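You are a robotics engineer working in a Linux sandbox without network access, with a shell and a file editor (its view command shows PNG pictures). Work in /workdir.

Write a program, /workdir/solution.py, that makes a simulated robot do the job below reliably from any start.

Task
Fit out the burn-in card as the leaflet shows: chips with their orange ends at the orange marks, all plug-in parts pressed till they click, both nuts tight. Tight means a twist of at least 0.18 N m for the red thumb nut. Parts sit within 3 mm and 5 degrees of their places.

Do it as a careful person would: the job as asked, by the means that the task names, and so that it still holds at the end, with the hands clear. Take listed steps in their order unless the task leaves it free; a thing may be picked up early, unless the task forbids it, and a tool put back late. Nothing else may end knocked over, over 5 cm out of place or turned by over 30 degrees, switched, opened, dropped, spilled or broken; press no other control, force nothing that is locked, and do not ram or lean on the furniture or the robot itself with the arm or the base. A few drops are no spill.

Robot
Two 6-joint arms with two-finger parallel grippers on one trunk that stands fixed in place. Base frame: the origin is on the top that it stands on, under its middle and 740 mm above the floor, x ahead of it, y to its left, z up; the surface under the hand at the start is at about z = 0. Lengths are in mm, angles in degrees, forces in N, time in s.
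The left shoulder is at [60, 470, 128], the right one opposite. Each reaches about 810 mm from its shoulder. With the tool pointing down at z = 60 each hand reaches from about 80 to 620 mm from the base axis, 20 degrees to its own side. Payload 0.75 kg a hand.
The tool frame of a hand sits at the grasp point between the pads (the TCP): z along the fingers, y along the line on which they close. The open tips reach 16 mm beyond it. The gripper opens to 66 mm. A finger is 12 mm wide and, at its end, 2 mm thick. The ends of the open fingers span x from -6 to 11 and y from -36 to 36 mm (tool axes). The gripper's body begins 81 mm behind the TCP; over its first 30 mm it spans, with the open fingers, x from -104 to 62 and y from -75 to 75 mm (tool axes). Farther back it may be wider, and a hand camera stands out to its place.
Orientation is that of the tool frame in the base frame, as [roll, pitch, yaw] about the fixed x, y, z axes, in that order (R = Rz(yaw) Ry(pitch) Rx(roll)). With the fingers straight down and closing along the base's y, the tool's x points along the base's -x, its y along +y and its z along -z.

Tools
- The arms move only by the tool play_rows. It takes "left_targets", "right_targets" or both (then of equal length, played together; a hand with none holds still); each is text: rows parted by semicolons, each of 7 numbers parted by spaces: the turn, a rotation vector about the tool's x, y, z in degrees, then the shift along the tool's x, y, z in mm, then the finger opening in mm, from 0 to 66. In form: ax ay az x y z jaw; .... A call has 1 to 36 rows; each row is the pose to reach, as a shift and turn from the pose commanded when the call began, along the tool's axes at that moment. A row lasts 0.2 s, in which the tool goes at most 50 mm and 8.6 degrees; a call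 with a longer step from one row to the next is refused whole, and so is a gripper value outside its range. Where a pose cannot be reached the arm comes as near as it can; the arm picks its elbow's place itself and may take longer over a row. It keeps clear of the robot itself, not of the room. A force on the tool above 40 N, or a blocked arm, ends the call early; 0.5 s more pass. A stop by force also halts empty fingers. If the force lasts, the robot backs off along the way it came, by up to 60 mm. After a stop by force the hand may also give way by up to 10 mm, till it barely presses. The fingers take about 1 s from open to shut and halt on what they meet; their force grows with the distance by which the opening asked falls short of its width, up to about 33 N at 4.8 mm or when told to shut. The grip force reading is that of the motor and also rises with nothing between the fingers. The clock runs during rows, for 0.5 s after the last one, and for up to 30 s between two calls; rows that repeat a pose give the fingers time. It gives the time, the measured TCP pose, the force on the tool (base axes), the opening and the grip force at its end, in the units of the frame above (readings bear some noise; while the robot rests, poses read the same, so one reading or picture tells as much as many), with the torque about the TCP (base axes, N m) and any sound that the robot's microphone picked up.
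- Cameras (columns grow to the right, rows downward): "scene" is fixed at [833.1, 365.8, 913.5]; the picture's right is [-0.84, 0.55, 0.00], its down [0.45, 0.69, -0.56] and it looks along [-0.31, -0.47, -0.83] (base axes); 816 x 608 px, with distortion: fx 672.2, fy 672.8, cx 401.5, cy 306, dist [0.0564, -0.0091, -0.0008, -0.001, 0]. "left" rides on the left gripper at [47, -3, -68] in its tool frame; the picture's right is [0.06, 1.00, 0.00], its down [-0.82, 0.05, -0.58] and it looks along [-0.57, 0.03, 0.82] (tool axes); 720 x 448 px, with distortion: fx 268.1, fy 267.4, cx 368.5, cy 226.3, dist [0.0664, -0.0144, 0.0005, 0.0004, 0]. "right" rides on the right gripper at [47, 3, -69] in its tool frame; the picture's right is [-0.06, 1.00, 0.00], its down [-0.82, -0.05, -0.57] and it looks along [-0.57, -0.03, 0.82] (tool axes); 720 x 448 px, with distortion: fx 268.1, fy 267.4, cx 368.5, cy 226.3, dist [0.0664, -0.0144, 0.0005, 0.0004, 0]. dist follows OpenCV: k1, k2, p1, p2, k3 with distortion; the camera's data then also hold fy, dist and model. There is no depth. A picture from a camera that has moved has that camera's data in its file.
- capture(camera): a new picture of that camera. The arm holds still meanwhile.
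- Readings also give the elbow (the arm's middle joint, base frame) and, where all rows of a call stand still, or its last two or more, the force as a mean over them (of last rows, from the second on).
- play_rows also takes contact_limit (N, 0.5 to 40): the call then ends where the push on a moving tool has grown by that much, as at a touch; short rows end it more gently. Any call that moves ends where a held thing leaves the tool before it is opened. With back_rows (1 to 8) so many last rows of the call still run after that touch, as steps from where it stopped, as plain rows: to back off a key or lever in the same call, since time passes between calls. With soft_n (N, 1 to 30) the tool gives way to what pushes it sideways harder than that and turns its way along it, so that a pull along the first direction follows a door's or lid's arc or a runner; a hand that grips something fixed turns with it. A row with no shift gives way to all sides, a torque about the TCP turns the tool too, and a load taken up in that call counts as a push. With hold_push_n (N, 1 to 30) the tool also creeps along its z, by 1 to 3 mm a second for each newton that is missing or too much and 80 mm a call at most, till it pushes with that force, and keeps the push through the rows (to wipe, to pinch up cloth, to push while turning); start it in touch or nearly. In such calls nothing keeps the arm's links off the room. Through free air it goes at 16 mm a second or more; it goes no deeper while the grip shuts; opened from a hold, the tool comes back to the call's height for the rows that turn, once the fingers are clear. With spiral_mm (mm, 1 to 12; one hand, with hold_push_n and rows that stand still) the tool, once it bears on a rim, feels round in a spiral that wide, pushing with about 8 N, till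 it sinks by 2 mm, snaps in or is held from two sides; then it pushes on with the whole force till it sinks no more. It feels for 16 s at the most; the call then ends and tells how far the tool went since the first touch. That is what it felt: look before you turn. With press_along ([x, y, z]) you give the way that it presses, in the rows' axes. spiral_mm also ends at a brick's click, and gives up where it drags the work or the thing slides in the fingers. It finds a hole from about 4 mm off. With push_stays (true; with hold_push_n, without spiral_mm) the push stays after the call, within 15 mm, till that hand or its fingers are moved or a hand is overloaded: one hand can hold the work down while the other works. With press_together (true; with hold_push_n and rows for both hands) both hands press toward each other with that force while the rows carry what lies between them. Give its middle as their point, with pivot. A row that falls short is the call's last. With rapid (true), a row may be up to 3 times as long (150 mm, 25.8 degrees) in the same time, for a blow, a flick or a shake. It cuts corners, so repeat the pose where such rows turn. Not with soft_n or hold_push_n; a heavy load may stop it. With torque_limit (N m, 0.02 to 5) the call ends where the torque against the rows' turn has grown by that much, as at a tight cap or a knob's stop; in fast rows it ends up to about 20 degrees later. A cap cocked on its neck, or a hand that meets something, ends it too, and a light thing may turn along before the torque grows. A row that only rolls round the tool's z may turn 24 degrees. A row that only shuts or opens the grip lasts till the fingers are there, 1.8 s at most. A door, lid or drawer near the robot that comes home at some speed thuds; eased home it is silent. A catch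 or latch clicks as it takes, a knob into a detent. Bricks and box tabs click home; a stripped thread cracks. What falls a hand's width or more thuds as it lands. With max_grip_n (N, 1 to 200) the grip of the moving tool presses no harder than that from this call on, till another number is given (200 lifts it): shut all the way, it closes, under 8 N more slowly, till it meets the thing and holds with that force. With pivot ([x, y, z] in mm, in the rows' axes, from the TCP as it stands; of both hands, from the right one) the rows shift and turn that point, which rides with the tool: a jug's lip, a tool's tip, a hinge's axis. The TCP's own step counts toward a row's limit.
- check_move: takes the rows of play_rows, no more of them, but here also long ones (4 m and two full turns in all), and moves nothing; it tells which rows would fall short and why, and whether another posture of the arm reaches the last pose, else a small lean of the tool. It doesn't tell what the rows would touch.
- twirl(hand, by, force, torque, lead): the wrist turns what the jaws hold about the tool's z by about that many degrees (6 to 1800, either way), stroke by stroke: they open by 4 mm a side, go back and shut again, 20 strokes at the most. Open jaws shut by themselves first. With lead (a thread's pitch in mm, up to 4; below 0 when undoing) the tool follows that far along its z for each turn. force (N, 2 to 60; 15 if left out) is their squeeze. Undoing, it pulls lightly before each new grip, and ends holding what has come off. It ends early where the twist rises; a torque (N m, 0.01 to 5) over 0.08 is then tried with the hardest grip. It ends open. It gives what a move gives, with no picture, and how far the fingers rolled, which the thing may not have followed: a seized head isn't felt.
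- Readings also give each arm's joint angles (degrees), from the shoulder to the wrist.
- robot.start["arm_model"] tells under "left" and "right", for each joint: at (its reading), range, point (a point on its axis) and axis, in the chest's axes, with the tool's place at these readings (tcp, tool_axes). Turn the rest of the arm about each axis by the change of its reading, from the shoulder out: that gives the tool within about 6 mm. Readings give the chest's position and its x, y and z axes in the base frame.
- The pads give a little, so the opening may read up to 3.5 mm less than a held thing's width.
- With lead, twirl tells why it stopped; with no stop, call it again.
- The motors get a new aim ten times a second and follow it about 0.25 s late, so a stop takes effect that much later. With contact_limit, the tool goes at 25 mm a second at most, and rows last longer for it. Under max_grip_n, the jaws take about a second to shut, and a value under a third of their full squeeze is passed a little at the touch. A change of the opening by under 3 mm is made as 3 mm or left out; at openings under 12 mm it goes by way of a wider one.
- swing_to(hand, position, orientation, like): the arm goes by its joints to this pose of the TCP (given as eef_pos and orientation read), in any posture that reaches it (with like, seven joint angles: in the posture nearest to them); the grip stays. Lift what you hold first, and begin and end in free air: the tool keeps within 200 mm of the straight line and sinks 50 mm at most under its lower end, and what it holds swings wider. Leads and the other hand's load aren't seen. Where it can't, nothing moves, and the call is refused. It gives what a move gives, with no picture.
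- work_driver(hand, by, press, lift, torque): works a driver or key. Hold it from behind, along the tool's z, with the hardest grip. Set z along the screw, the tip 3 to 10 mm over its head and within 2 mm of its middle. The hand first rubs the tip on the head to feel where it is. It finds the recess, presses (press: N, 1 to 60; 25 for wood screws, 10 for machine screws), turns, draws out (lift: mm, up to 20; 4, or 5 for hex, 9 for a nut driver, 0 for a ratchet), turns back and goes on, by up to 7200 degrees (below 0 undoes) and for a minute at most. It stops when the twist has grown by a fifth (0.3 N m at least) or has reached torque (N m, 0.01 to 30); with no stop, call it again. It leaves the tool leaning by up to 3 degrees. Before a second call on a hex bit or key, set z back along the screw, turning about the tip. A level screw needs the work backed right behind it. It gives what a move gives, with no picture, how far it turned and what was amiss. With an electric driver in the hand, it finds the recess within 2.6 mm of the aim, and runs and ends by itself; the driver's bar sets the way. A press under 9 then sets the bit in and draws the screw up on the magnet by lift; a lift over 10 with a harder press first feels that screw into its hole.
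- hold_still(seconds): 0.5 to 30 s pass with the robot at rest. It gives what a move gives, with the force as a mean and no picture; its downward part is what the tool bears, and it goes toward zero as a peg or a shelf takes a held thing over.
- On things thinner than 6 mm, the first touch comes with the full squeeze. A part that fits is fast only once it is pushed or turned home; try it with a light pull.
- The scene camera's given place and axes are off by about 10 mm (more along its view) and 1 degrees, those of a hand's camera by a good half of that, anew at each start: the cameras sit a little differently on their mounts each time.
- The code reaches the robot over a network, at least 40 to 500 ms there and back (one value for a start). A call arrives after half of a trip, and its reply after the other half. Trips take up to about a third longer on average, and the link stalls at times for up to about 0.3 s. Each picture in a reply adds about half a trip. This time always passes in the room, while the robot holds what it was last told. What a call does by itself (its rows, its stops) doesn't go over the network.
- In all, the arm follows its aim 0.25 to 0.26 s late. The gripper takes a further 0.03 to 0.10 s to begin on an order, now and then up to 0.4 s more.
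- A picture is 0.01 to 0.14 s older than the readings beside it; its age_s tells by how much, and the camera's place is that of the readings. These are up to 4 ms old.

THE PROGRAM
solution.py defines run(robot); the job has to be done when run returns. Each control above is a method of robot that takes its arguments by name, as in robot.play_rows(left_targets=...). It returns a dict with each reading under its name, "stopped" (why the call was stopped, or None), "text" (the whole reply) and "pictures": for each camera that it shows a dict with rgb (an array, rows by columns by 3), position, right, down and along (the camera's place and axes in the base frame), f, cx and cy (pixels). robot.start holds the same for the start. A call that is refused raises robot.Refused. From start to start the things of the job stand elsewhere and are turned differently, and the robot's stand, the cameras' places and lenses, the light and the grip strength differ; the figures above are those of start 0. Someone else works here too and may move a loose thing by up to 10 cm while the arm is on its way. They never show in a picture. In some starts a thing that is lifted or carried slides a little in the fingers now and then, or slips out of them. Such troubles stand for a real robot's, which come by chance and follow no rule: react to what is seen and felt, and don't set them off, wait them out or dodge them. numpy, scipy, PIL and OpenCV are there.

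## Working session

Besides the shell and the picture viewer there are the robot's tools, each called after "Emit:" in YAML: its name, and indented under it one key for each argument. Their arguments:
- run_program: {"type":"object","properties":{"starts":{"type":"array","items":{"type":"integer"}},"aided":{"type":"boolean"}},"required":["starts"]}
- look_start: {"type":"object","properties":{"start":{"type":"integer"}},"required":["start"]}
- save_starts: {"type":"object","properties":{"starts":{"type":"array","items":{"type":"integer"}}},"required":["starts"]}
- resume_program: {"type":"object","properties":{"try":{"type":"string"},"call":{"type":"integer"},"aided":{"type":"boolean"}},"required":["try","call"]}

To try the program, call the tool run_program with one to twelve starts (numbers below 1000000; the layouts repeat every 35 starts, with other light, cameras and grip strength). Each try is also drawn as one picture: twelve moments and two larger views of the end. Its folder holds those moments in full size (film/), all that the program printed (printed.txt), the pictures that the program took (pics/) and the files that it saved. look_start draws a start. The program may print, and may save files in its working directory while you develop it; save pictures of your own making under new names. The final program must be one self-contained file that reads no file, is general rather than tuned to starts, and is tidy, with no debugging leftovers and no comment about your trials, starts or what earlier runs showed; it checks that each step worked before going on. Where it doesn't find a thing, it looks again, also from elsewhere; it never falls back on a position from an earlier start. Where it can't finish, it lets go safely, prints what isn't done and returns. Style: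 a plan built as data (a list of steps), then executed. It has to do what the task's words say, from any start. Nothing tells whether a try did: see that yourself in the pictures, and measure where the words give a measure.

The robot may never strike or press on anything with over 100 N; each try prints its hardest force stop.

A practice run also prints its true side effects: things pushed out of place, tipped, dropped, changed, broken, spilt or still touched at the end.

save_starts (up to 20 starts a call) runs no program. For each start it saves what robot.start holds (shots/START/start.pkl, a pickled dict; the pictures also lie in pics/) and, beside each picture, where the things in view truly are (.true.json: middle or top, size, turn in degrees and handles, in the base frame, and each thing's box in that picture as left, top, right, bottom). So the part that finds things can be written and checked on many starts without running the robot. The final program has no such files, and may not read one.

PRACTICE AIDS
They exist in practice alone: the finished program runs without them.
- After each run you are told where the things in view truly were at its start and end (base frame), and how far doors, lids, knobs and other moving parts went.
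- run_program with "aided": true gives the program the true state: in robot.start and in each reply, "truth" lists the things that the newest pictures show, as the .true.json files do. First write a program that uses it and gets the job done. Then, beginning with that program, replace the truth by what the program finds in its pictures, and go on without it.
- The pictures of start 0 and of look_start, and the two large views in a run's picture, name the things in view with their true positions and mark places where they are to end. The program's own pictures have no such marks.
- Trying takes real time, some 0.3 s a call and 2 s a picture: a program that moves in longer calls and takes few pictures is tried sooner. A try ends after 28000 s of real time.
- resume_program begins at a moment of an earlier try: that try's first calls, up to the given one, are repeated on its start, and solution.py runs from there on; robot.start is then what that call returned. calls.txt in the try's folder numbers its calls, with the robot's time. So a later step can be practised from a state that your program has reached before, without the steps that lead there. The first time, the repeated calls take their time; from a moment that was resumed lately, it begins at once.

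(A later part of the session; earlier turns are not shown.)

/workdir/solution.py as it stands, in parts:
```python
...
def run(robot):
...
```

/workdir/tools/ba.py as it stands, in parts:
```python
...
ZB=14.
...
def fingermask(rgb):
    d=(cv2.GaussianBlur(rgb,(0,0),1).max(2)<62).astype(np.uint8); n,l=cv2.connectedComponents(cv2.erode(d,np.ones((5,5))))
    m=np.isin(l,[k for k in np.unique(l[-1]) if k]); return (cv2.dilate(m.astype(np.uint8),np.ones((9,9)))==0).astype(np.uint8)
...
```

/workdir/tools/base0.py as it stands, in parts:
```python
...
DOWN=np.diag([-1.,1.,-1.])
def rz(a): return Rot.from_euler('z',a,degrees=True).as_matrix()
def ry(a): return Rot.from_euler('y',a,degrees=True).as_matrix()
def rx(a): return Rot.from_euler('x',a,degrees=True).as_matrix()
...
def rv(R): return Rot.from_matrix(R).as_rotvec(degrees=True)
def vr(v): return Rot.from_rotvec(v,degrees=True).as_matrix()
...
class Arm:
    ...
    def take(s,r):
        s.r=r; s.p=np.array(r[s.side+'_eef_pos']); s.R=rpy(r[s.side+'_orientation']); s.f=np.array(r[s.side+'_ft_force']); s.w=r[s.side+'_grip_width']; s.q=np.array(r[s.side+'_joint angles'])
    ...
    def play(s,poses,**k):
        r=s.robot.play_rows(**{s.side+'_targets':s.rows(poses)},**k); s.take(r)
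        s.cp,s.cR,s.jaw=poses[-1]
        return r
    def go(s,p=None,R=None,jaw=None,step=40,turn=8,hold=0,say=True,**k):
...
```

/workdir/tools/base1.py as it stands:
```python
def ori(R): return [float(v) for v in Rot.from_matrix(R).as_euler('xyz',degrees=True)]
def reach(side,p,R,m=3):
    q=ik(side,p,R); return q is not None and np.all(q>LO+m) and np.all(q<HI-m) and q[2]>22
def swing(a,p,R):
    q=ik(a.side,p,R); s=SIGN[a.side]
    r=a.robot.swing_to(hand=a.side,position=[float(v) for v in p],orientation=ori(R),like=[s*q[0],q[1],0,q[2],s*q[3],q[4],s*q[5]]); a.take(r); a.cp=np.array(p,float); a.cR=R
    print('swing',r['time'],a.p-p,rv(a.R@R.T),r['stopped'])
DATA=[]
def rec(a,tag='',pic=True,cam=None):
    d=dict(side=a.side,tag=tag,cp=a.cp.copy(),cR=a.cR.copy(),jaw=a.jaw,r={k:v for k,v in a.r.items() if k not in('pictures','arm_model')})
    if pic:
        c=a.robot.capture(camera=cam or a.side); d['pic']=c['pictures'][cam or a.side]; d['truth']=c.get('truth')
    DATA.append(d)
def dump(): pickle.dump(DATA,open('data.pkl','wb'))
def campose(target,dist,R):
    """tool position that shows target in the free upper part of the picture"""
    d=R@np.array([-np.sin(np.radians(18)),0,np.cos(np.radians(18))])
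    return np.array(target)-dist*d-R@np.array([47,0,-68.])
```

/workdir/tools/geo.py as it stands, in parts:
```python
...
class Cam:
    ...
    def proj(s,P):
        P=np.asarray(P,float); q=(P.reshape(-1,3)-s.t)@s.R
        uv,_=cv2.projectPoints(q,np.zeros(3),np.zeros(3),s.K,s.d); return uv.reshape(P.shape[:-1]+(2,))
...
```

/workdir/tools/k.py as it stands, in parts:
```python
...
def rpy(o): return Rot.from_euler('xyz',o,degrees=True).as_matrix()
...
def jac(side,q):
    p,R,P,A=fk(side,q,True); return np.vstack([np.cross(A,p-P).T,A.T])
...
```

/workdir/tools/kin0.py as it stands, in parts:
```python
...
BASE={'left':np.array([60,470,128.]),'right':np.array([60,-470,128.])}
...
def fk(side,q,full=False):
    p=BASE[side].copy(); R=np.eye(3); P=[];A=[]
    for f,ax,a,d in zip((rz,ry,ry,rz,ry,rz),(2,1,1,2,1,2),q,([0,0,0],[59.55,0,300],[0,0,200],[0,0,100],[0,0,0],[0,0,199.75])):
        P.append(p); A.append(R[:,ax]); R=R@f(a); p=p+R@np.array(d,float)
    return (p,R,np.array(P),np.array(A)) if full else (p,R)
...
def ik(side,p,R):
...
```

```bash
cd /workdir/tools; cat >> cal.py <<'EOF'
    if run.endswith('12'):
        s=least_squares(res,np.zeros(31),args=(1,),loss='cauchy'); r=s.fun[:6*len(S)].reshape(-1,6)
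        for i in range(len(S)): print('#',S[i]['n'],r[i],np.round(Q[i,0]-Q[i-1,0],1),(QC-Q)[i],G[i][1:5])
EOF
python3 cal.py | grep '#'
```

```text
# 94 [-0.04 -9.25 -0.02 -0.01 -2.46 -0.3 ] -10.5 [ 0.08 -0.36 -0.73  0.14 -0.66  0.32] [ 7.31  3.86 -0.15  0.2 ]
# 196 [ 0.97  0.22  0.36 -0.69  0.48 -1.39] 12.5 [ 0.19 -1.79 -0.11 -0.37 -0.27 -0.33] [6.26 3.78 0.08 0.27]
# 234 [-0.62 -0.04  0.29  1.87 -1.76 -0.61] -14.1 [-0.09 -0.49 -0.88  0.27  0.27 -0.2 ] [ 8.12  3.68 -0.23 -0.02]
# 150 [ 1.33  0.34 -0.22 -1.71  0.06 -0.91] 14.1 [ 0.19 -1.46 -0.16  0.01 -0.27  0.03] [5.42 3.81 0.09 0.41]
# 214 [-0.44 -0.32 -0.44 -0.64  0.09 -0.04] 0.1 [ 0.16 -0.06 -1.11 -0.05  0.21 -0.48] [6.7  3.89 0.12 0.3 ]
# 243 [ 0.44 -0.12  0.38 -0.47 -0.86 -0.62] -6.1 [-0.11 -0.14 -0.92  0.49  0.24  0.01] [ 7.07  3.87 -0.16  0.24]
# 200 [-0.39 -2.28 -0.22 -0.14  0.2   1.33] 21.1 [ 0.15 -0.49 -0.92 -0.22  0.39  0.26] [8.73 3.69 0.36 0.02]
# 225 [ 0.04  0.4   0.45 -0.78 -0.86 -0.53] -16.2 [-0.19 -1.94 -0.28  0.49  0.1  -0.57] [ 7.39  3.87 -0.04  0.14]
# 149 [-0.25 -0.35 -0.36  0.33 -0.52  0.08] 2.8 [ 0.09 -1.24 -0.19  0.02 -0.16  0.05] [7.06 3.85 0.05 0.19]
# 211 [-1.44 -0.26 -0.81  0.89  0.01 -0.23] -6.5 [ 0.23 -0.16 -1.73  0.16  0.35 -0.4 ] [ 9.09  3.76 -0.2   0.07]
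# 151 [-0.41  0.34  0.2   0.01 -0.88 -0.23] 1.2 [ 0.27 -1.75 -0.46 -0.09  0.46  0.36] [ 7.22  3.77 -0.06  0.04]
# 216 [-0.24  0.31  0.21 -1.02 -0.09 -0.18] 14.2 [ 0.23 -1.76 -0.19 -0.46 -0.28  0.09] [7.45 3.84 0.24 0.15]
# 247 [-0.96  1.54 -0.09 -1.58  0.31 -0.36] -0.5 [-0.07 -1.85  0.21 -0.24 -0.29 -0.  ] [6.45 3.87 0.17 0.2 ]
# 237 [-0.15 -0.35 -0.14 -0.44 -0.12  0.5 ] 5.7 [ 0.19 -0.15 -1.2  -0.34  0.34  0.25] [7.76 3.79 0.37 0.06]
# 173 [ 0.69 -2.57  0.   -0.07 -0.92  0.22] -17.8 [ 0.04 -0.25 -1.22  0.63  0.38 -0.28] [8.37 3.9  0.09 0.16]
# 174 [-0.08  0.23  0.22  0.7  -1.59 -0.3 ] 0.1 [ 0.17 -2.12  0.13  0.19 -0.35  0.44] [ 7.44  3.82 -0.14  0.17]
# 226 [-0.34  0.47 -0.21  0.24 -0.75 -0.57] 12.6 [-0.23 -0.42 -0.84  0.53  0.05 -0.52] [ 7.53  3.88 -0.15  0.17]
# 224 [-0.71 -0.15 -0.62  0.02  0.81 -0.04] -8.3 [-0.26 -0.42  0.11  0.79 -0.31 -0.21] [ 7.66  3.85 -0.34  0.14]
# 215 [-0.02 -0.26  0.43  0.26 -0.56  0.9 ] 18.8 [-0.06 -0.59 -0.72 -0.12  0.21  0.47] [ 8.65  3.6   0.09 -0.02]
# 255 [ 0.09 -0.73  0.12 -0.05 -0.29  0.54] -7.1 [-0.03 -1.83  0.18  0.41 -0.56 -0.25] [ 6.45  3.95 -0.04  0.34]
# 231 [-0.35 -0.68  0.7   0.01  0.26  0.59] 14.4 [ 0.13 -0.1  -1.41  0.05  0.63  0.1 ] [7.61 3.88 0.27 0.14]
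# 234 [ 0.13 -0.07 -1.16  0.16  0.01 -0.84] -28.5 [-0.03 -0.1  -1.43  0.53  0.44 -0.48] [ 8.73  3.74 -0.35  0.05]
# 286 [ 0.29  0.44  0.13  1.23 -0.1   1.44] 7.1 [ 0.14 -1.87 -0.24 -0.24 -0.03  0.43] [ 7.31  3.89 -0.23  0.15]
# 224 [-0.05  0.36  0.18 -0.34 -0.24 -0.55] 3.0 [ 0.04 -0.09 -1.58 -0.29 -0.15 -0.21] [ 8.9   3.89 -0.09  0.18]
# 215 [-0.13 -0.18  0.18 -0.02 -0.88 -0.2 ] -4.7 [-0.08 -2.27  0.1   0.19  0.   -0.16] [ 8.32  3.91 -0.19  0.16]
# 195 [ 0.73 -0.12 -0.18  0.55  0.16  0.85] -3.2 [-0.07 -2.01 -0.08  0.14 -0.21  0.59] [ 7.84  3.84 -0.34  0.12]
# 147 [ 0.6   0.37  0.5   0.35 -0.16  0.48] 18.8 [ 0.1  -0.35 -0.85 -0.41 -0.28  0.18] [ 8.03  3.92 -0.07  0.21]
# 183 [-0.26 -0.13  0.02 -0.49 -0.35  0.1 ] -10.1 [-0.05 -2.09 -0.12  0.26  0.07 -0.  ] [ 7.53  3.82 -0.16  0.16]
# 227 [0.13 1.52 0.27 0.29 0.09 1.72] -6.4 [-0.1  -2.1   0.2   0.55 -0.63  0.07] [ 7.45  3.92 -0.25  0.28]
# 204 [ 0.01 -0.27 -0.7   0.25 -0.2   0.18] 13.9 [ 0.02 -0.08 -1.69  0.05  0.73  0.09] [ 7.6   3.96 -0.08  0.28]
# 230 [-0.   -0.43  0.2   0.32 -0.97 -0.02] -0.3 [ 0.08 -2.04  0.01 -0.11 -0.34 -0.01] [7.59 3.87 0.05 0.15]
# 210 [-0.45  0.2  -0.53  0.01  0.08 -0.55] -19.9 [ 0.15 -0.38 -1.04  0.62  0.25  0.1 ] [ 8.01  3.78 -0.44  0.03]
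```

```bash
cd /workdir; cat tools/base0.py tools/kin0.py tools/base1.py > solution.py; cat >> solution.py <<'EOF'
def qnow(a): return ik(a.side,a.p,a.R)
def goq(a,q,n=1,hold=0,**k):
    q0=ik(a.side,a.cp,a.cR); P=[(*fk(a.side,q0+(q-q0)*i/n),a.jaw) for i in range(1,n+1)]
    return a.play(P+P[-1:]*hold,**k)
def run(robot):
    L=Arm(robot,'left'); R=Arm(robot,'right')
    swing(L,[330,300,260],DOWN); swing(R,[330,-330,260],DOWN)
    print(robot.check_move(right_targets='0 0 0 0 0 10 66')['text'])
    print(robot.check_move(right_targets='0 0 0 0 0 10 66; 0 0 0 -400 0 0 66')['text'])
    for a,tg in ((L,[(480,262,20),(526,320,20),(505,352,15),(425,318,15),(573,290,15),(330,190,20),(330,230,20)]),(R,[(348,-341,17),(324,-287,17),(378,-269,16),(515,-320,22)])):
        for t in tg:
            for yaw,tilt in ((0,15),(80,-15),(-80,-15)):
                az=np.degrees(np.arctan2(t[1]-BASE[a.side][1],t[0]-60))
                Rr=rz(az+yaw)@ry(tilt)@DOWN; p=campose(t,135,Rr)
                if not reach(a.side,p,Rr,4): print('skip',t,yaw); continue
                a.go(a.cp+[0,0,max(0,130-a.cp[2])],say=False); a.go([p[0],p[1],130],Rr,say=False); a.go(p,Rr,say=False); rec(a,'part'); DATA[-1]['t']=t
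        a.go(a.cp+[0,0,100],say=False); swing(a,[330,300*(1 if a is L else -1.1),260],DOWN)
    R.go([480,-250,120],DOWN)
    q=ik('right',R.cp,R.cR)
    for d,n in ((1,12),(-1,18),(1,14)):
        for i in range(n):
            q=q+d*np.array([.08,.25,.25,.15,.15,.15]); goq(R,q); rec(R,'step',False)
    for i in range(3):
        R.take(robot.hold_still(seconds=2)); rec(R,'hold',False)
    dump()
EOF
```

```text
(no output)
```

Emit:
run_program:
  starts: [8]

```text
start 8: the program ran to its end; ended at 227 s after 184 calls; force stops 0; side effects: none; picture: runs/006_start8/film.png
truly, at the start (base frame, mm): burn-in card middle [425.0, -20.0, 46.0], turned 90.0 degrees; heat sink middle [515.0, -320.0, 22.0], turned -71.0 degrees; heat sink middle [593.0, -329.0, 25.0], turned 107.0 degrees; heat sink middle [347.0, -437.0, 22.0], turned 20.0 degrees; heat sink middle [599.0, -440.0, 25.0], turned -52.0 degrees; clamp bar middle [330.0, 290.0, 21.0], turned 90.0 degrees; chip carrier middle [536.0, -383.0, 16.0], turned 29.0 degrees; chip carrier middle [458.0, -385.0, 16.0], turned -69.0 degrees; chip carrier middle [378.0, -269.0, 16.0], turned -105.0 degrees; chip carrier middle [482.0, -263.0, 16.0], turned -62.0 degrees; yellow load module middle [210.0, -253.0, 9.0], turned 31.0 degrees; red load module middle [348.0, -341.0, 17.0], turned -47.0 degrees; white load module middle [324.0, -287.0, 17.0], turned -154.0 degrees; blue load module middle [262.0, -274.0, 9.0], turned -5.0 degrees; orange fuse holder middle [573.0, 290.0, 15.0], turned 74.0 degrees; orange fuse holder middle [568.0, 169.0, 15.0], turned 173.0 degrees
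truly, at the end (base frame, mm): burn-in card middle [425.0, -20.0, 46.0], turned 90.0 degrees; heat sink middle [515.0, -320.0, 22.0], turned -71.0 degrees; heat sink middle [593.0, -329.0, 25.0], turned 107.0 degrees; heat sink middle [347.0, -437.0, 22.0], turned 20.0 degrees; heat sink middle [599.0, -440.0, 25.0], turned -52.0 degrees; clamp bar middle [330.0, 290.0, 21.0], turned 90.0 degrees; chip carrier middle [536.0, -383.0, 16.0], turned 29.0 degrees; chip carrier middle [458.0, -385.0, 16.0], turned -69.0 degrees; chip carrier middle [378.0, -269.0, 16.0], turned -105.0 degrees; chip carrier middle [482.0, -263.0, 16.0], turned -62.0 degrees; yellow load module middle [210.0, -253.0, 9.0], turned 31.0 degrees; red load module middle [348.0, -341.0, 17.0], turned -47.0 degrees; white load module middle [324.0, -287.0, 17.0], turned -154.0 degrees; blue load module middle [262.0, -274.0, 9.0], turned -5.0 degrees; orange fuse holder middle [573.0, 290.0, 15.0], turned 74.0 degrees; orange fuse holder middle [568.0, 169.0, 15.0], turned 173.0 degrees
swing 1.5 [ 0.8 -2.  -6.3] [ 0.6  1.  -0.1] None
swing 2.7 [ 1.4  1.9 -5.6] [-0.5  1.1 -0.1] None
every row is in reach
right hand would fall short: row 2 (row 2: the arm is stretched; short by 180.0 mm and 0.0 degrees; no clear posture reaches the last pose from here)
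skip (573, 290, 15) 0
swing 117.1 [  0.3  -0.4 -10.4] [ 0.7  1.6 -0.1] None
swing 183.3 [ 3.2  0.6 -5.7] [-0.5  0.9 -0.1] None
right t 185.0 cmd [ 480. -250.  120.] err [-5.4 -4.5 -6.4] rot [-0.7  1.4  0.1] f [-9.3 -5.7 -0.9] w 66.1 q [27.5 24.7  0.  77.3  0.1 79.6 27.4] None
```

```bash
cd /workdir/tools; cat > /tmp/t.py <<'EOF'
import sys; sys.path.insert(0,'/workdir/tools')
from geo import *
from k import *
np.set_printoptions(precision=2,suppress=True,linewidth=200)
D=pickle.load(open('/workdir/runs/006_start8/data.pkl','rb'))
T=[]
for d in D:
    if d['tag']=='part':
        c=Cam(d['pic']); u=c.proj(np.array(d['t'],float)).astype(int); im=cv2.copyMakeBorder(c.rgb,100,100,100,100,0)[u[1]+20:u[1]+180,u[0]+20:u[0]+180,::-1]
        T.append(cv2.resize(im,None,fx=1.25,fy=1.25,interpolation=cv2.INTER_CUBIC))
while len(T)%8: T.append(T[0]*0)
cv2.imwrite('/workdir/view/a.png',np.vstack([np.hstack(T[i:i+8]) for i in range(0,len(T),8)]))
q0=None
for d in D:
    if d['tag'] in('step','hold'):
        r=d['r']; q=ik('right',r['right_eef_pos'],rpy(r['right_orientation'])); qc=ik('right',d['cp'],d['cR'])
        if q0 is None: q0=q
        p,R=fk('right',q); tau=jac('right',q).T@np.r_[np.array(r['right_ft_force'])/1000,r['right_wrist_torque']]
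        print(r['time'],q-q0,qc-q,tau)
EOF
python3 /tmp/t.py
```

```text
185.8 [0. 0. 0. 0. 0. 0.] [ 0.19 -0.09 -0.77  0.13 -0.05  0.37] [-0.54  0.17  2.14 -0.29  1.81 -0.03]
186.7 [ 0.12  0.25 -0.07  0.2  -0.05  0.48] [ 0.14 -0.1  -0.44  0.08  0.15  0.04] [-0.19 -1.47 -0.54 -0.18  0.34 -0.01]
187.4 [ 0.29  0.5   0.15  0.22 -0.07  0.64] [ 0.05 -0.09 -0.42  0.21  0.32  0.03] [-0.22 -1.25 -1.23 -0.13 -0.25 -0.03]
188.2 [ 0.3   0.81  0.44  0.47 -0.01  0.69] [ 0.13 -0.16 -0.46  0.11  0.41  0.13] [ 0.02 -1.65 -1.34 -0.14 -0.29 -0.05]
188.9 [0.33 1.02 0.66 0.76 0.1  0.65] [ 0.18 -0.11 -0.43 -0.03  0.45  0.32] [-0.24 -1.77 -1.38 -0.21 -0.39 -0.02]
189.7 [0.54 1.21 0.87 0.75 0.26 0.95] [ 0.05 -0.06 -0.39  0.13  0.43  0.17] [-0.15 -1.87 -1.38 -0.13 -0.24 -0.05]
190.5 [0.59 1.68 0.96 0.79 0.72 1.46] [ 0.07 -0.28 -0.23  0.24  0.12 -0.19] [ 0.11 -1.13 -0.22 -0.09  0.16 -0.  ]
191.2 [0.63 2.15 0.99 1.1  0.97 1.42] [ 0.12 -0.49 -0.01  0.08  0.02  0.  ] [ 0.22 -0.61  0.69 -0.02  0.61  0.  ]
192.0 [0.83 2.1  1.36 1.17 0.97 1.58] [-0.   -0.19 -0.13  0.15  0.18 -0.01] [-0.03 -1.33 -1.01 -0.09 -0.2  -0.04]
192.8 [0.85 2.4  1.55 1.4  1.04 1.64] [ 0.05 -0.25 -0.07  0.08  0.26  0.08] [ 0.02 -1.4  -1.2  -0.07 -0.35 -0.01]
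193.5 [0.81 2.67 1.89 1.71 1.18 1.6 ] [ 0.18 -0.27 -0.16 -0.09  0.27  0.27] [-0.23 -1.31 -1.04 -0.16 -0.24  0.02]
194.4 [0.94 2.9  2.28 1.67 1.28 1.69] [ 0.13 -0.24 -0.29  0.1   0.32  0.33] [-0.29 -0.41  0.71 -0.16  0.54 -0.02]
195.1 [0.97 2.97 2.4  1.65 1.44 1.71] [ 0.01 -0.57 -0.67 -0.02  0.01  0.16] [ 0.13  0.4   1.75 -0.06  1.24  0.03]
195.9 [0.94 2.95 2.07 1.66 1.44 1.6 ] [-0.03 -0.8  -0.59 -0.18 -0.14  0.12] [ 0.11  1.26  3.32 -0.02  2.02  0.03]
196.7 [0.93 2.98 1.96 1.51 1.26 1.63] [-0.1  -1.07 -0.72 -0.18 -0.12 -0.06] [0.14 1.11 1.77 0.11 1.02 0.02]
197.4 [0.73 3.01 1.67 1.42 1.21 1.46] [ 0.02 -1.36 -0.69 -0.25 -0.21 -0.04] [0.48 1.63 1.87 0.3  0.74 0.04]
198.2 [0.71 3.   1.49 1.21 1.05 1.4 ] [-0.04 -1.6  -0.76 -0.18 -0.2  -0.13] [-0.03  1.2   0.03  0.05 -0.37 -0.  ]
198.9 [0.68 3.   1.47 1.1  0.77 1.01] [-0.09 -1.84 -0.99 -0.23 -0.07  0.11] [ 0.24  2.2   0.29  0.13 -0.66  0.04]
199.7 [0.53 2.79 1.09 1.05 0.7  0.8 ] [-0.03 -1.89 -0.85 -0.32 -0.15  0.17] [-0.01  2.01  0.17  0.12 -0.72  0.04]
200.5 [0.47 2.6  0.82 0.74 0.63 0.72] [-0.04 -1.94 -0.84 -0.17 -0.24  0.1 ] [ 0.26  1.9   0.33  0.26 -0.48  0.01]
201.2 [0.43 2.47 0.29 0.72 0.62 0.71] [-0.08 -2.07 -0.55 -0.3  -0.37 -0.04] [-0.15  2.57  0.65  0.02 -0.63  0.02]
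202.0 [0.35 1.91 0.4  0.37 0.23 0.63] [-0.08 -1.76 -0.92 -0.09 -0.13 -0.11] [ 0.52  2.27  0.58  0.35 -0.46  0.03]
202.7 [ 0.27  1.87 -0.08  0.3   0.22  0.57] [-0.08 -1.96 -0.68 -0.17 -0.28 -0.2 ] [ 0.29  2.75  1.3   0.19 -0.38 -0.02]
203.5 [ 0.17  1.42 -0.2   0.27 -0.1   0.4 ] [-0.06 -1.76 -0.82 -0.29 -0.1  -0.18] [ 0.48  1.23 -1.14  0.31 -1.29  0.05]
204.3 [ 0.11  1.18 -0.52  0.02 -0.21  0.3 ] [-0.08 -1.78 -0.74 -0.19 -0.14 -0.23] [ 0.5   1.35 -1.4   0.25 -1.61  0.05]
205.0 [ 0.06  0.89 -0.64 -0.18 -0.38  0.19] [-0.11 -1.73 -0.88 -0.14 -0.13 -0.27] [-0.1   2.71  1.19  0.1  -0.5   0.02]
205.8 [ 0.04  0.61 -0.79 -0.33 -0.45 -0.29] [-0.17 -1.71 -0.98 -0.14 -0.21  0.06] [ 0.2   2.25  1.02  0.12 -0.13 -0.  ]
206.8 [-0.1   0.5  -1.35 -0.39 -0.53 -0.52] [-0.11 -1.85 -0.66 -0.24 -0.27  0.14] [ 0.21  1.64 -0.41  0.24 -1.    0.03]
207.5 [-0.27  0.29 -1.53 -0.53 -0.64 -0.66] [-0.02 -1.88 -0.74 -0.25 -0.32  0.13] [-0.03  2.61  1.04  0.05 -0.35 -0.  ]
208.3 [-0.28  0.09 -1.69 -0.8  -0.81 -0.62] [-0.09 -1.93 -0.83 -0.12 -0.29 -0.06] [ 0.24  2.08  0.95  0.27 -0.04  0.05]
209.0 [-0.29  0.1  -1.76 -0.8  -0.75 -0.62] [-0.01 -1.69 -0.51  0.03 -0.2   0.1 ] [ 0.09  1.03 -0.94 -0.01 -1.11 -0.  ]
209.8 [-0.29  0.13 -1.87 -0.8  -0.9  -0.63] [ 0.08 -1.47 -0.15  0.18  0.1   0.25] [ 0.11  0.03 -2.27 -0.09 -1.9  -0.05]
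210.6 [-0.26  0.04 -1.49 -0.72 -1.   -0.32] [ 0.13 -1.13 -0.28  0.24  0.35  0.09] [-0.17 -1.29 -3.51 -0.26 -2.21 -0.04]
211.3 [-0.19  0.05 -1.4  -0.44 -0.57 -0.2 ] [ 0.14 -0.9  -0.11  0.11  0.06  0.12] [ 0.24 -0.15 -0.48 -0.03 -0.5  -0.03]
212.1 [-0.12  0.06 -1.4  -0.3  -0.54 -0.05] [ 0.15 -0.66  0.13  0.13  0.18  0.12] [ 0.01 -1.42 -1.54 -0.1  -0.71 -0.02]
212.8 [ 0.01  0.07 -1.2  -0.07 -0.3   0.04] [ 0.09 -0.42  0.19  0.04  0.1   0.18] [-0.28 -1.41 -1.11 -0.23 -0.37 -0.02]
213.6 [-0.01  0.14 -0.65  0.22 -0.17 -0.05] [ 0.2  -0.24 -0.12 -0.09  0.11  0.42] [-0.21 -1.4  -1.02 -0.16 -0.17 -0.03]
214.4 [ 0.14  0.31 -0.43  0.23 -0.11  0.4 ] [ 0.12 -0.16 -0.08  0.04  0.21  0.12] [-0.76 -1.68 -1.29 -0.31 -0.34 -0.01]
215.1 [ 0.18  0.51 -0.08  0.49 -0.    0.59] [ 0.16 -0.11 -0.19 -0.06  0.25  0.08] [-0.21 -1.55 -1.22 -0.14 -0.32 -0.05]
215.9 [ 0.27  0.96 -0.09  0.42  0.51  0.67] [ 0.15 -0.3   0.08  0.15 -0.11  0.15] [-0.27 -1.35 -1.15 -0.22 -0.48 -0.03]
216.7 [0.26 1.16 0.27 0.72 0.47 0.69] [ 0.25 -0.25 -0.04  0.01  0.07  0.28] [-0.46 -1.64 -0.96 -0.32 -0.16 -0.03]
217.4 [0.47 1.16 1.02 0.8  0.48 0.87] [ 0.11 -0.   -0.54  0.07  0.21  0.26] [-0.14 -1.34 -1.18 -0.09 -0.18 -0.01]
218.2 [0.57 1.55 1.1  0.97 0.49 1.01] [ 0.1  -0.15 -0.37  0.06  0.36  0.26] [-0.12 -1.32 -0.85 -0.15 -0.23  0.02]
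218.9 [0.68 1.82 1.32 1.   0.67 1.09] [ 0.07 -0.17 -0.33  0.17  0.32  0.33] [ 0.24 -0.92 -0.55  0.04 -0.07 -0.03]
221.5 [0.7  1.83 1.46 1.06 0.6  1.1 ] [ 0.04 -0.18 -0.48  0.12  0.39  0.32] [-0.19 -1.03 -0.33 -0.12  0.18 -0.01]
224.1 [0.72 1.9  1.43 1.02 0.7  1.12] [ 0.03 -0.25 -0.45  0.16  0.3   0.3 ] [ 0.04 -0.94  0.12 -0.02  0.47 -0.01]
226.6 [0.69 1.96 1.41 1.06 0.75 1.08] [ 0.05 -0.3  -0.43  0.11  0.24  0.34] [ 0.75 -0.63  0.07  0.29  0.3  -0.02]
```

View /workdir/view/a.png

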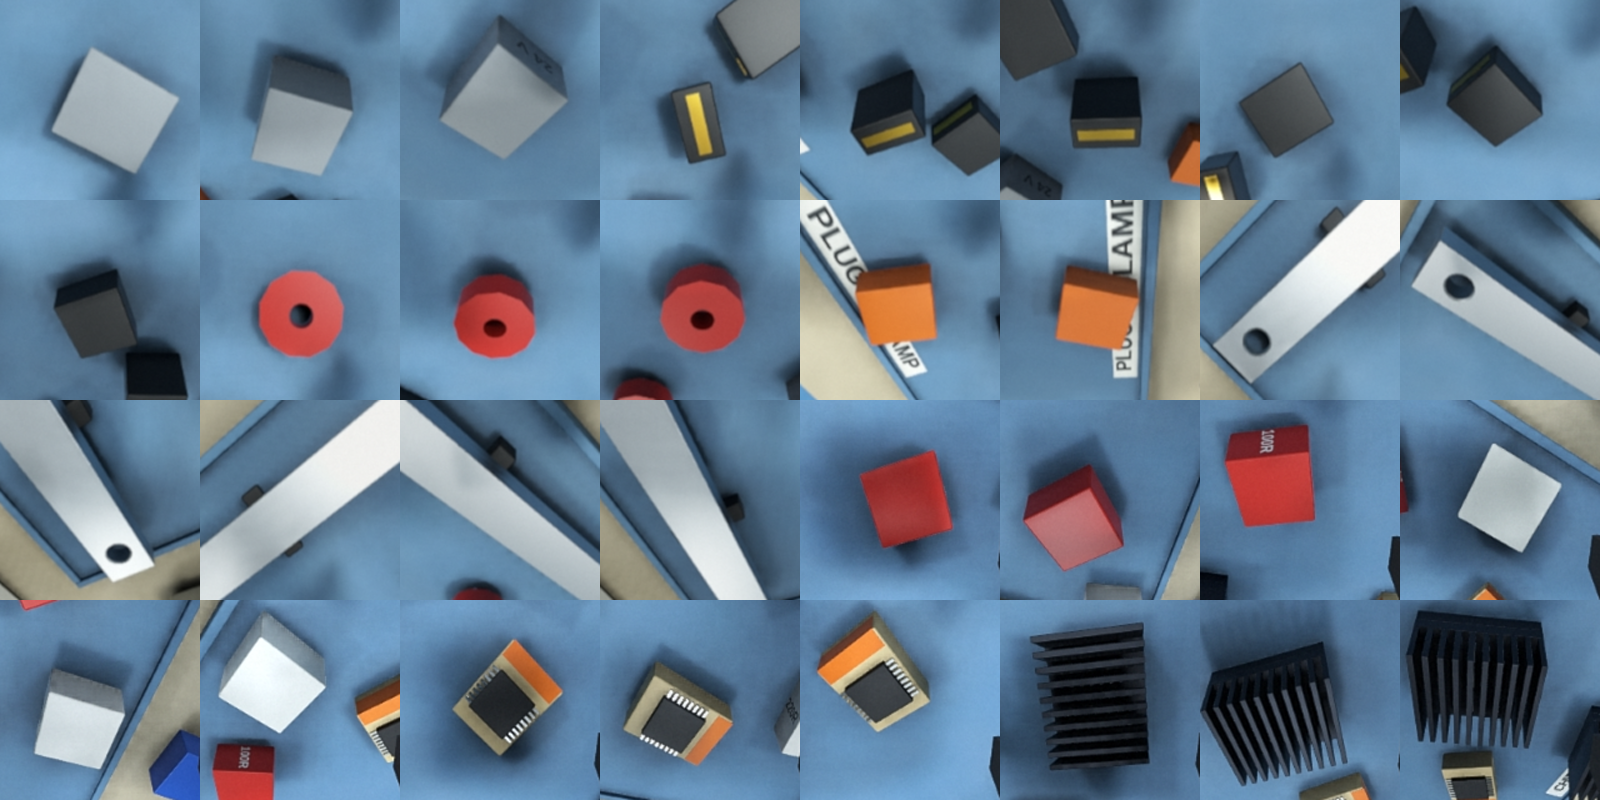

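```bash
cd /workdir
cat tools/base0.py tools/kin0.py tools/base1.py > solution.py; cat >> solution.py <<'EOF'
def qnow(a): return ik(a.side,a.p,a.R)
def goq(a,q,n=1,hold=0,**k):
    q0=ik(a.side,a.cp,a.cR); P=[(*fk(a.side,q0+(q-q0)*i/n),a.jaw) for i in range(1,n+1)]
    return a.play(P+P[-1:]*hold,**k)
def run(robot):
    L=Arm(robot,'left'); R=Arm(robot,'right')
    card=np.array([425,-20,15.])
    swing(L,[330,300,260],DOWN); swing(R,[330,-330,260],DOWN)
    rng=np.random.default_rng(2)
    for a in (R,L):
        for j in (66,30,66):
            a.go(jaw=j,hold=3,say=False); rec(a,'jaw')
        n=0
        while n<10:
            Rr=ry(rng.uniform(-20,35))@rx(rng.uniform(-30,30))@rz(rng.uniform(-110,110))@DOWN
            p=campose(card+[rng.uniform(-30,30),rng.uniform(-50,50),0],rng.uniform(190,260),Rr)
            if p[2]<125 or p[0]<330 or not reach(a.side,p,Rr,8): continue
            w=rv(a.cR.T@Rr)
            if not all(reach(a.side,a.cp+(p-a.cp)*t,a.cR@vr(w*t)) for t in np.linspace(0,1,20)): continue
            a.go(p,Rr,say=False); rec(a,'card'); n+=1
        swing(a,[330,300*(1 if a is L else -1.1),260],DOWN)
    # right camera looks at left gripper
    swing(R,[400,-130,190],rz(90)@ry(-62)@DOWN)
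    for yaw in (0,45,90,-45,-90,-135):
        swing(L,[400,60,190],rz(-50)@rz(50+yaw)@DOWN); rec(R,'grip'); DATA[-1]['other']=dict(L.r)
    swing(L,[330,300,260],DOWN); swing(R,[380,-200,230],DOWN)
    swing(R,[330,-100,200],rz(175)@DOWN)
    for p,t in (([250,20,110],-35),([260,-80,110],-35),([200,20,190],-50),([200,-70,190],-50),([220,60,150],-50)):
        Rr=rz(175)@ry(t)@DOWN
        if reach('right',np.array(p,float),Rr): R.go(p,Rr); rec(R,'leaf')
    R.go([330,-100,200],rz(175)@DOWN); swing(R,[450,-200,150],DOWN)
    # press on the table
    R.go([560,-185,60],jaw=0,hold=3); 
    r=R.go([560,-185,0],step=5,contact_limit=6); print(r['text'].split('\n')[0:3], [l for l in r['text'].split('\n') if 'left' not in l]); rec(R,'touch',False)
    r=R.play([(R.cp,R.cR,0)]*3); print(R.p,R.f)
    r=R.play([(R.cp+[0,0,30],R.cR,0)]); print(R.p,R.f)
    swing(R,[560,-185,50],DOWN); R.go([560,-185,22],step=5)
    q0=ik('right',R.cp,R.cR); J=jac('right',q0)
    for F in (4,8,12,16,20,12,4):
        dq=np.degrees(J[:3].T@[0,0,-F]/1000/np.array([43,130,130,10,37,10.]))
        goq(R,q0+dq,2,3); rec(R,'press',False); print(F,R.cp,R.p,R.f,rv(R.R@DOWN.T))
    swing(R,[560,-185,50],DOWN); R.go([560,-185,22],step=5)
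    r=R.play([(R.cp,R.cR,0)]*20,hold_push_n=15); print([l for l in r['text'].split('\n') if 'left' not in l]); rec(R,'push',False)
    r=R.play([(R.cp,R.cR,0)]*3); print(R.p,R.f)
    R.play([(R.cp+[0,0,40],R.cR,0)]); print(R.p,R.f)
    dump()
EOF
```

```text
(no output)
```

Emit:
run_program:
  starts: [17]
  aided: true

```text
start 17: the program ran to its end; ended at 127 s after 100 calls; force stops 1, the hardest at 41 N; side effects: none; picture: runs/007_start17/film.png
truly, at the start (base frame, mm): burn-in card middle [425.0, -20.0, 46.0], turned 90.0 degrees; heat sink middle [490.0, -357.0, 22.0], turned -173.0 degrees; heat sink middle [599.0, -391.0, 25.0], turned 55.0 degrees; heat sink middle [390.0, -311.0, 22.0], turned 78.0 degrees; heat sink middle [485.0, -250.0, 22.0], turned 110.0 degrees; clamp bar middle [330.0, 290.0, 21.0], turned 90.0 degrees; chip carrier middle [539.0, -440.0, 16.0], turned 89.0 degrees; chip carrier middle [380.0, -447.0, 16.0], turned 137.0 degrees; chip carrier middle [566.0, -330.0, 16.0], turned -174.0 degrees; chip carrier middle [574.0, -249.0, 16.0], turned 178.0 degrees; yellow load module middle [140.0, -291.0, 9.0], turned -170.0 degrees; red load module middle [210.0, -336.0, 9.0], turned -159.0 degrees; white load module middle [349.0, -356.0, 17.0], turned 66.0 degrees; blue load module middle [209.0, -256.0, 9.0], turned -64.0 degrees; orange fuse holder middle [408.0, 265.0, 15.0], turned -173.0 degrees; orange fuse holder middle [568.0, 247.0, 15.0], turned 99.0 degrees
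truly, at the end (base frame, mm): burn-in card middle [425.0, -20.0, 46.0], turned 90.0 degrees; heat sink middle [490.0, -357.0, 22.0], turned -173.0 degrees; heat sink middle [599.0, -391.0, 25.0], turned 55.0 degrees; heat sink middle [390.0, -311.0, 22.0], turned 78.0 degrees; heat sink middle [485.0, -250.0, 22.0], turned 110.0 degrees; clamp bar middle [330.0, 290.0, 21.0], turned 90.0 degrees; chip carrier middle [539.0, -440.0, 16.0], turned 89.0 degrees; chip carrier middle [566.0, -330.0, 16.0], turned -174.0 degrees; chip carrier middle [574.0, -249.0, 16.0], turned 178.0 degrees; yellow load module middle [140.0, -291.0, 9.0], turned -170.0 degrees; red load module middle [210.0, -336.0, 9.0], turned -159.0 degrees; white load module middle [349.0, -356.0, 17.0], turned 66.0 degrees; blue load module middle [209.0, -256.0, 9.0], turned -64.0 degrees; orange fuse holder middle [408.0, 265.0, 15.0], turned -173.0 degrees; orange fuse holder middle [568.0, 247.0, 15.0], turned 99.0 degrees; black shorting plug middle [523.0, 290.0, 15.0], turned 168.0 degrees
_pos: [330.2, 299.2, 253.3]', 'left_orientation: [179.3, -1.0, 179.8]'] ['time: 102.8', 'right_eef_pos: [557.6, -186.0, 15.5]', 'right_orientation: [-179.5, -0.7, -180.0]', 'right_ft_force: [-5.9, -4.4, -1.2]', 'right_wrist_torque: [0.05, -0.29, -0.01]', 'right_grip_width: 0.0', 'right_grasp_force: 25.7', 'right_joint angles: [29.7, 54.4, 0.0, 43.1, 0.0, 83.4, 29.7]', 'right_elbow: [301.9, -332.1, 254.0]', "right joints allow a turn about the tool's z of: [140.0, -200.0]", 'chest position: [-0.1, -0.0, 128.1]', 'chest axes: [[1.0, 0.0, 0.0], [0.0, 1.0, 0.0], [0.0, 0.0, 1.0]]', "stopped in row 10 (right hand): the force on the tool changed by as much as was asked; the commanded pose now lies on the row's line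, as far along as the tool got"]
[ 556.9 -186.2   15.6] [-3.5 -0.6 -0.3]
[ 555.8 -186.9   40.9] [-9.6 -6.  -3.2]
swing 105.7 [-2.1 -0.4 -9.3] [-0.6  1.   0. ] None
right t 107.5 cmd [ 560. -185.   22.] err [-1.8 -0.7 -6.1] rot [-0.4  0.6  0. ] f [3.7 3.3 3.6] w 0.0 q [29.7 54.5  0.  42.9  0.  83.4 29.7] None
4 [ 556.4 -187.1    9.1] [ 558.  -185.8   15.1] [-12.   -6.9  10.4] [-0.3  0.6  0. ]
8 [ 552.5 -189.3   -3.6] [ 558.2 -185.7   14.8] [-11.8  -6.1  18.2] [-0.4  0.8  0. ]
12 [ 548.3 -191.6  -16.2] [ 558.4 -185.5   14.4] [12.7  8.5 30.6] [-0.2  0.5  0. ]
16 [ 543.9 -194.2  -28.6] [ 558.4 -185.5   14.2] [ 0.7  0.3 36.7] [-0.2  0.5  0. ]
20 [ 539.3 -196.8  -40.9] [ 557.3 -186.7   16.4] [-14.5  -7.9   0.1] [-0.6  0.7  0.1]
12 [ 548.3 -191.6  -16.2] [ 561.1 -183.1   25.7] [10.1  6.5 -4.3] [ 0.6 -0.8  0.1]
4 [ 556.4 -187.1    9.1] [ 567.2 -180.1   50.9] [ 1.5  1.5 -5.6] [ 1.9 -3.3  0.2]
swing 118.8 [-2.9 -1.  -8.6] [-0.4  0.7  0.2] None
right t 120.7 cmd [ 560. -185.   22.] err [-2.3 -1.  -4.5] rot [-0.3  0.4  0.2] f [2.3 1.9 4.1] w 0.0 q [29.7 53.9  0.  43.6  0.  83.1 29.5] None
['time: 125.3', 'right_eef_pos: [557.6, -185.8, 15.0]', 'right_orientation: [-179.9, -0.2, -179.8]', 'right_ft_force: [-2.1, -0.2, 17.0]', 'right_mean force: [1.33, 1.06, 16.86]', 'right_wrist_torque: [-0.22, 0.33, -0.01]', 'right_grip_width: 0.0', 'right_grasp_force: 0.1', 'right_joint angles: [29.7, 53.7, 0.0, 44.5, 0.0, 82.1, 29.5]', 'right_elbow: [300.8, -333.0, 258.2]', "right joints allow a turn about the tool's z of: [140.0, -200.0]", 'chest position: [-0.1, -0.0, 128.1]', 'chest axes: [[1.0, 0.0, 0.0003], [0.0, 1.0, -0.0001], [-0.0003, 0.0001, 1.0]]', 'stops so far: 1, the hardest at 41 N']
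[ 557.6 -185.8   15. ] [-1.4 -0.3 16.4]
[ 555.5 -187.2   33.2] [-12.7  -6.9  -1.6]
```

```bash
cd /workdir/tools; cat > /tmp/t.py <<'EOF'
import sys; sys.path.insert(0,'/workdir/tools')
from geo import *
D=pickle.load(open('/workdir/runs/007_start17/data.pkl','rb'))
G=[d['pic']['rgb'][:,120:620,::-1][::-1,::-1] for d in D if d['tag']=='grip']
cv2.imwrite('/workdir/view/a.png',np.vstack([np.hstack(G[:3]),np.hstack(G[3:6])]))
G=[d['pic']['rgb'][:,:,::-1][::-1,::-1] for d in D if d['tag']=='leaf']; print(len(G))
G+=[G[0]]*4
cv2.imwrite('/workdir/view/b.png',np.vstack([np.hstack(G[:2]),np.hstack(G[2:4])]))
EOF
python3 /tmp/t.py
```

```text
4
```

View /workdir/view/a.png

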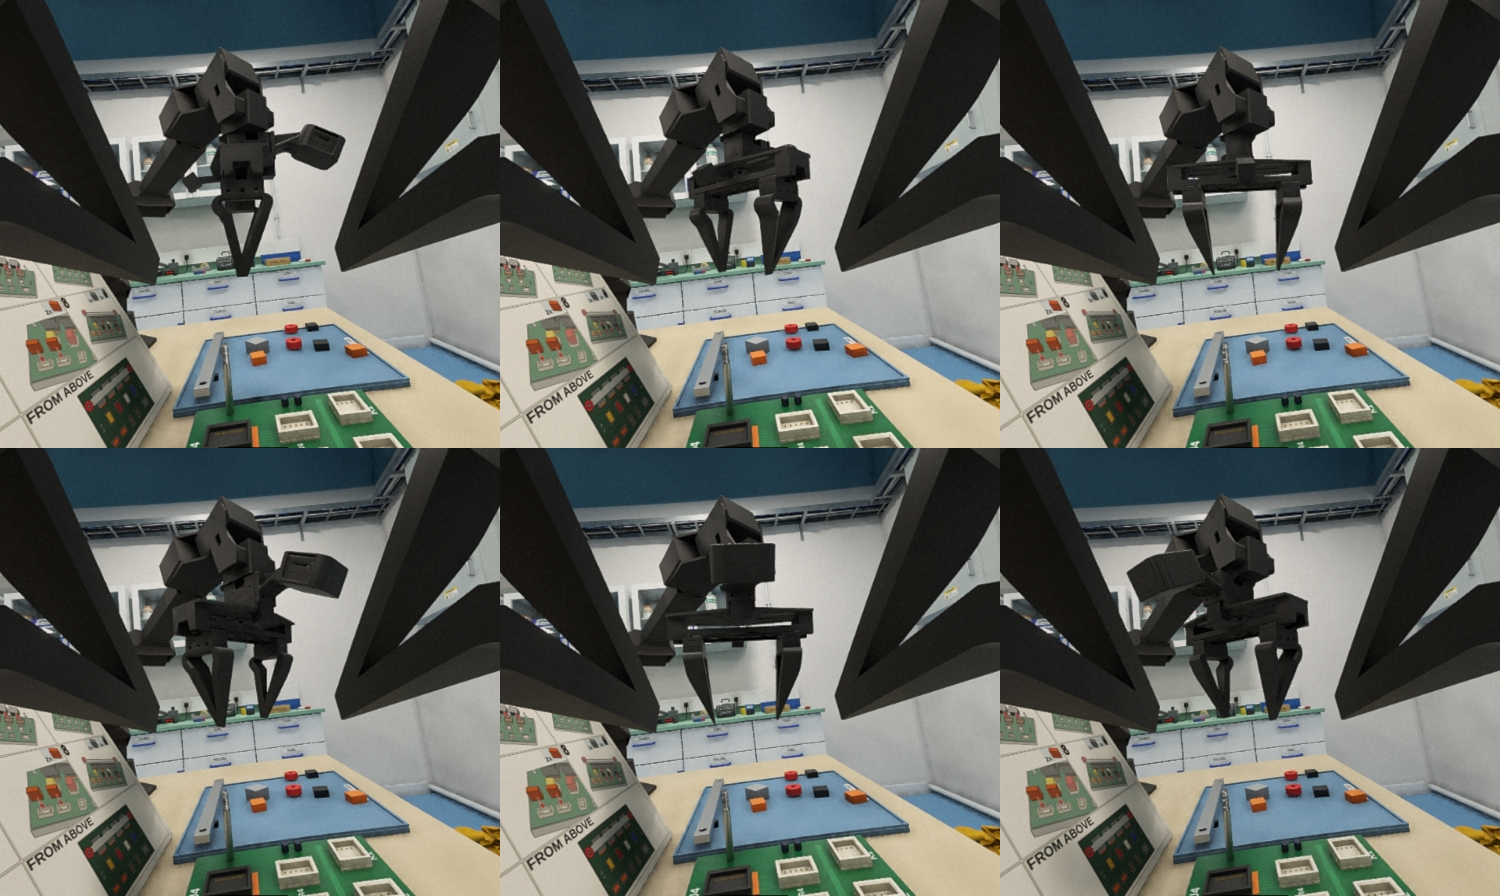

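View /workdir/view/b.png

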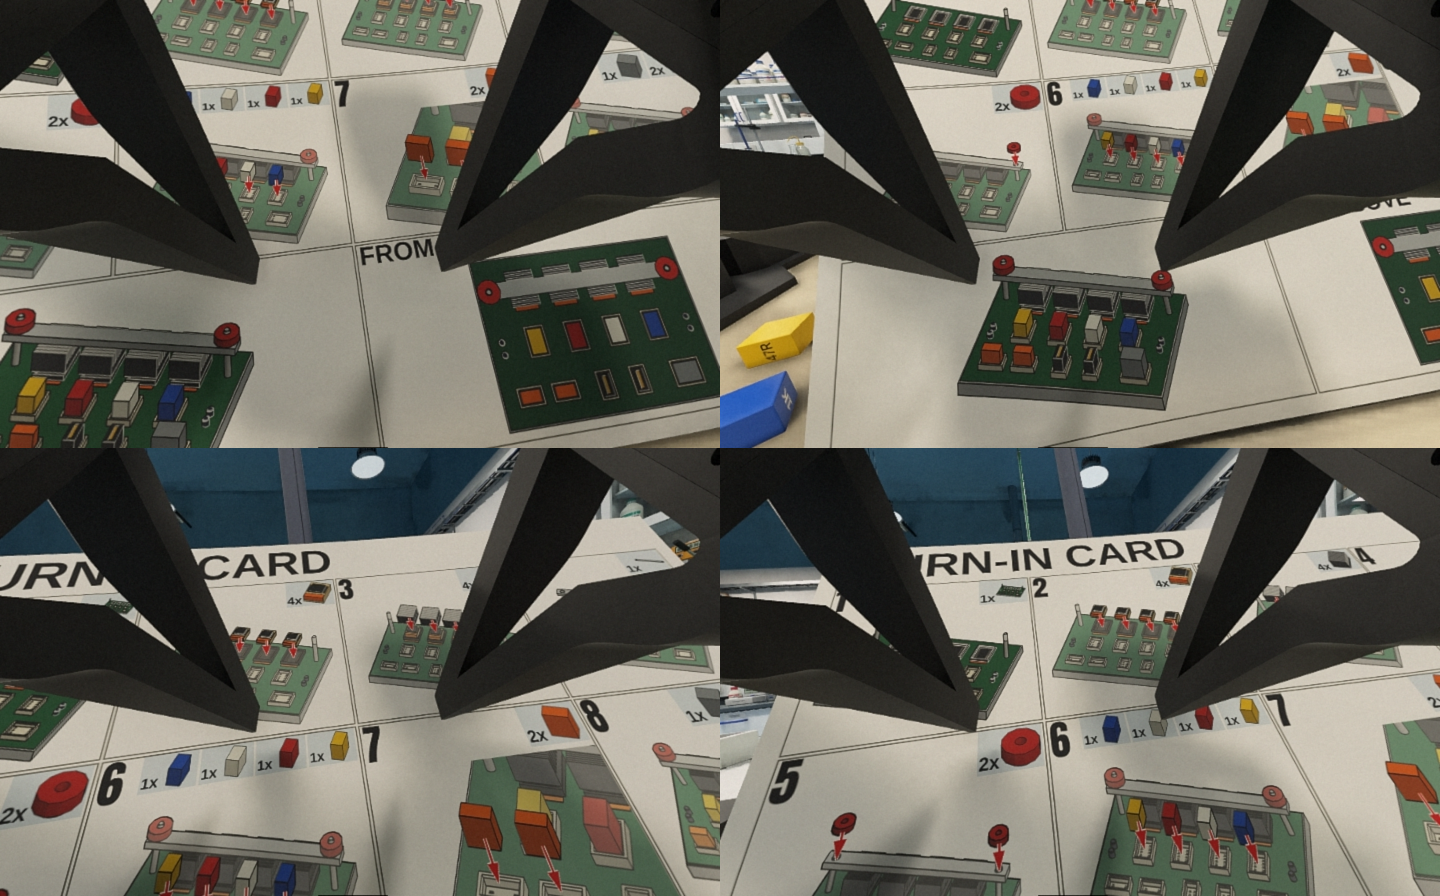

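```bash
cd /workdir/tools; cat > /tmp/t.py <<'EOF'
import sys; sys.path.insert(0,'/workdir/tools')
from ba import *
V,g=pickle.load(open('/tmp/V2.pkl','rb'))
T=[]
H=float(sys.argv[1]); Y=float(sys.argv[2]); r=float(sys.argv[3]); TH=float(sys.argv[4])
a=np.linspace(0,2*np.pi,24)
for v in V:
    if v['n']<180: continue
    c=v['c']
    for sy in (-1,1):
        top=np.array([-55,sy*Y,ZB+H]); u=c.proj(top); d=np.linalg.norm(top-c.t)
        if not(40<u[0]<680 and 40<u[1]<400) or d>175 or fingermask(c.rgb)[int(u[1]),int(u[0])]==0: continue
        u0=u.astype(int)-40; im=cv2.resize(c.rgb[u0[1]:u0[1]+80,u0[0]:u0[0]+80,::-1],None,fx=3,fy=3,interpolation=cv2.INTER_CUBIC)
        for z,col in((0,(0,0,255)),(-TH,(255,0,255)),(-H,(0,255,255))):
            for p in c.proj(top+np.c_[r*np.cos(a),r*np.sin(a),a*0+z]): cv2.circle(im,tuple(((p-u0+.5)*3).astype(int)),1,col,-1)
        T.append(im)
print(len(T)); T=(T+T)[:18]
cv2.imwrite('/workdir/view/a.png',np.vstack([np.hstack(T[i:i+6]) for i in (0,6,12)]))
EOF
python3 /tmp/t.py 76 118 4 22
```

```text
31
```

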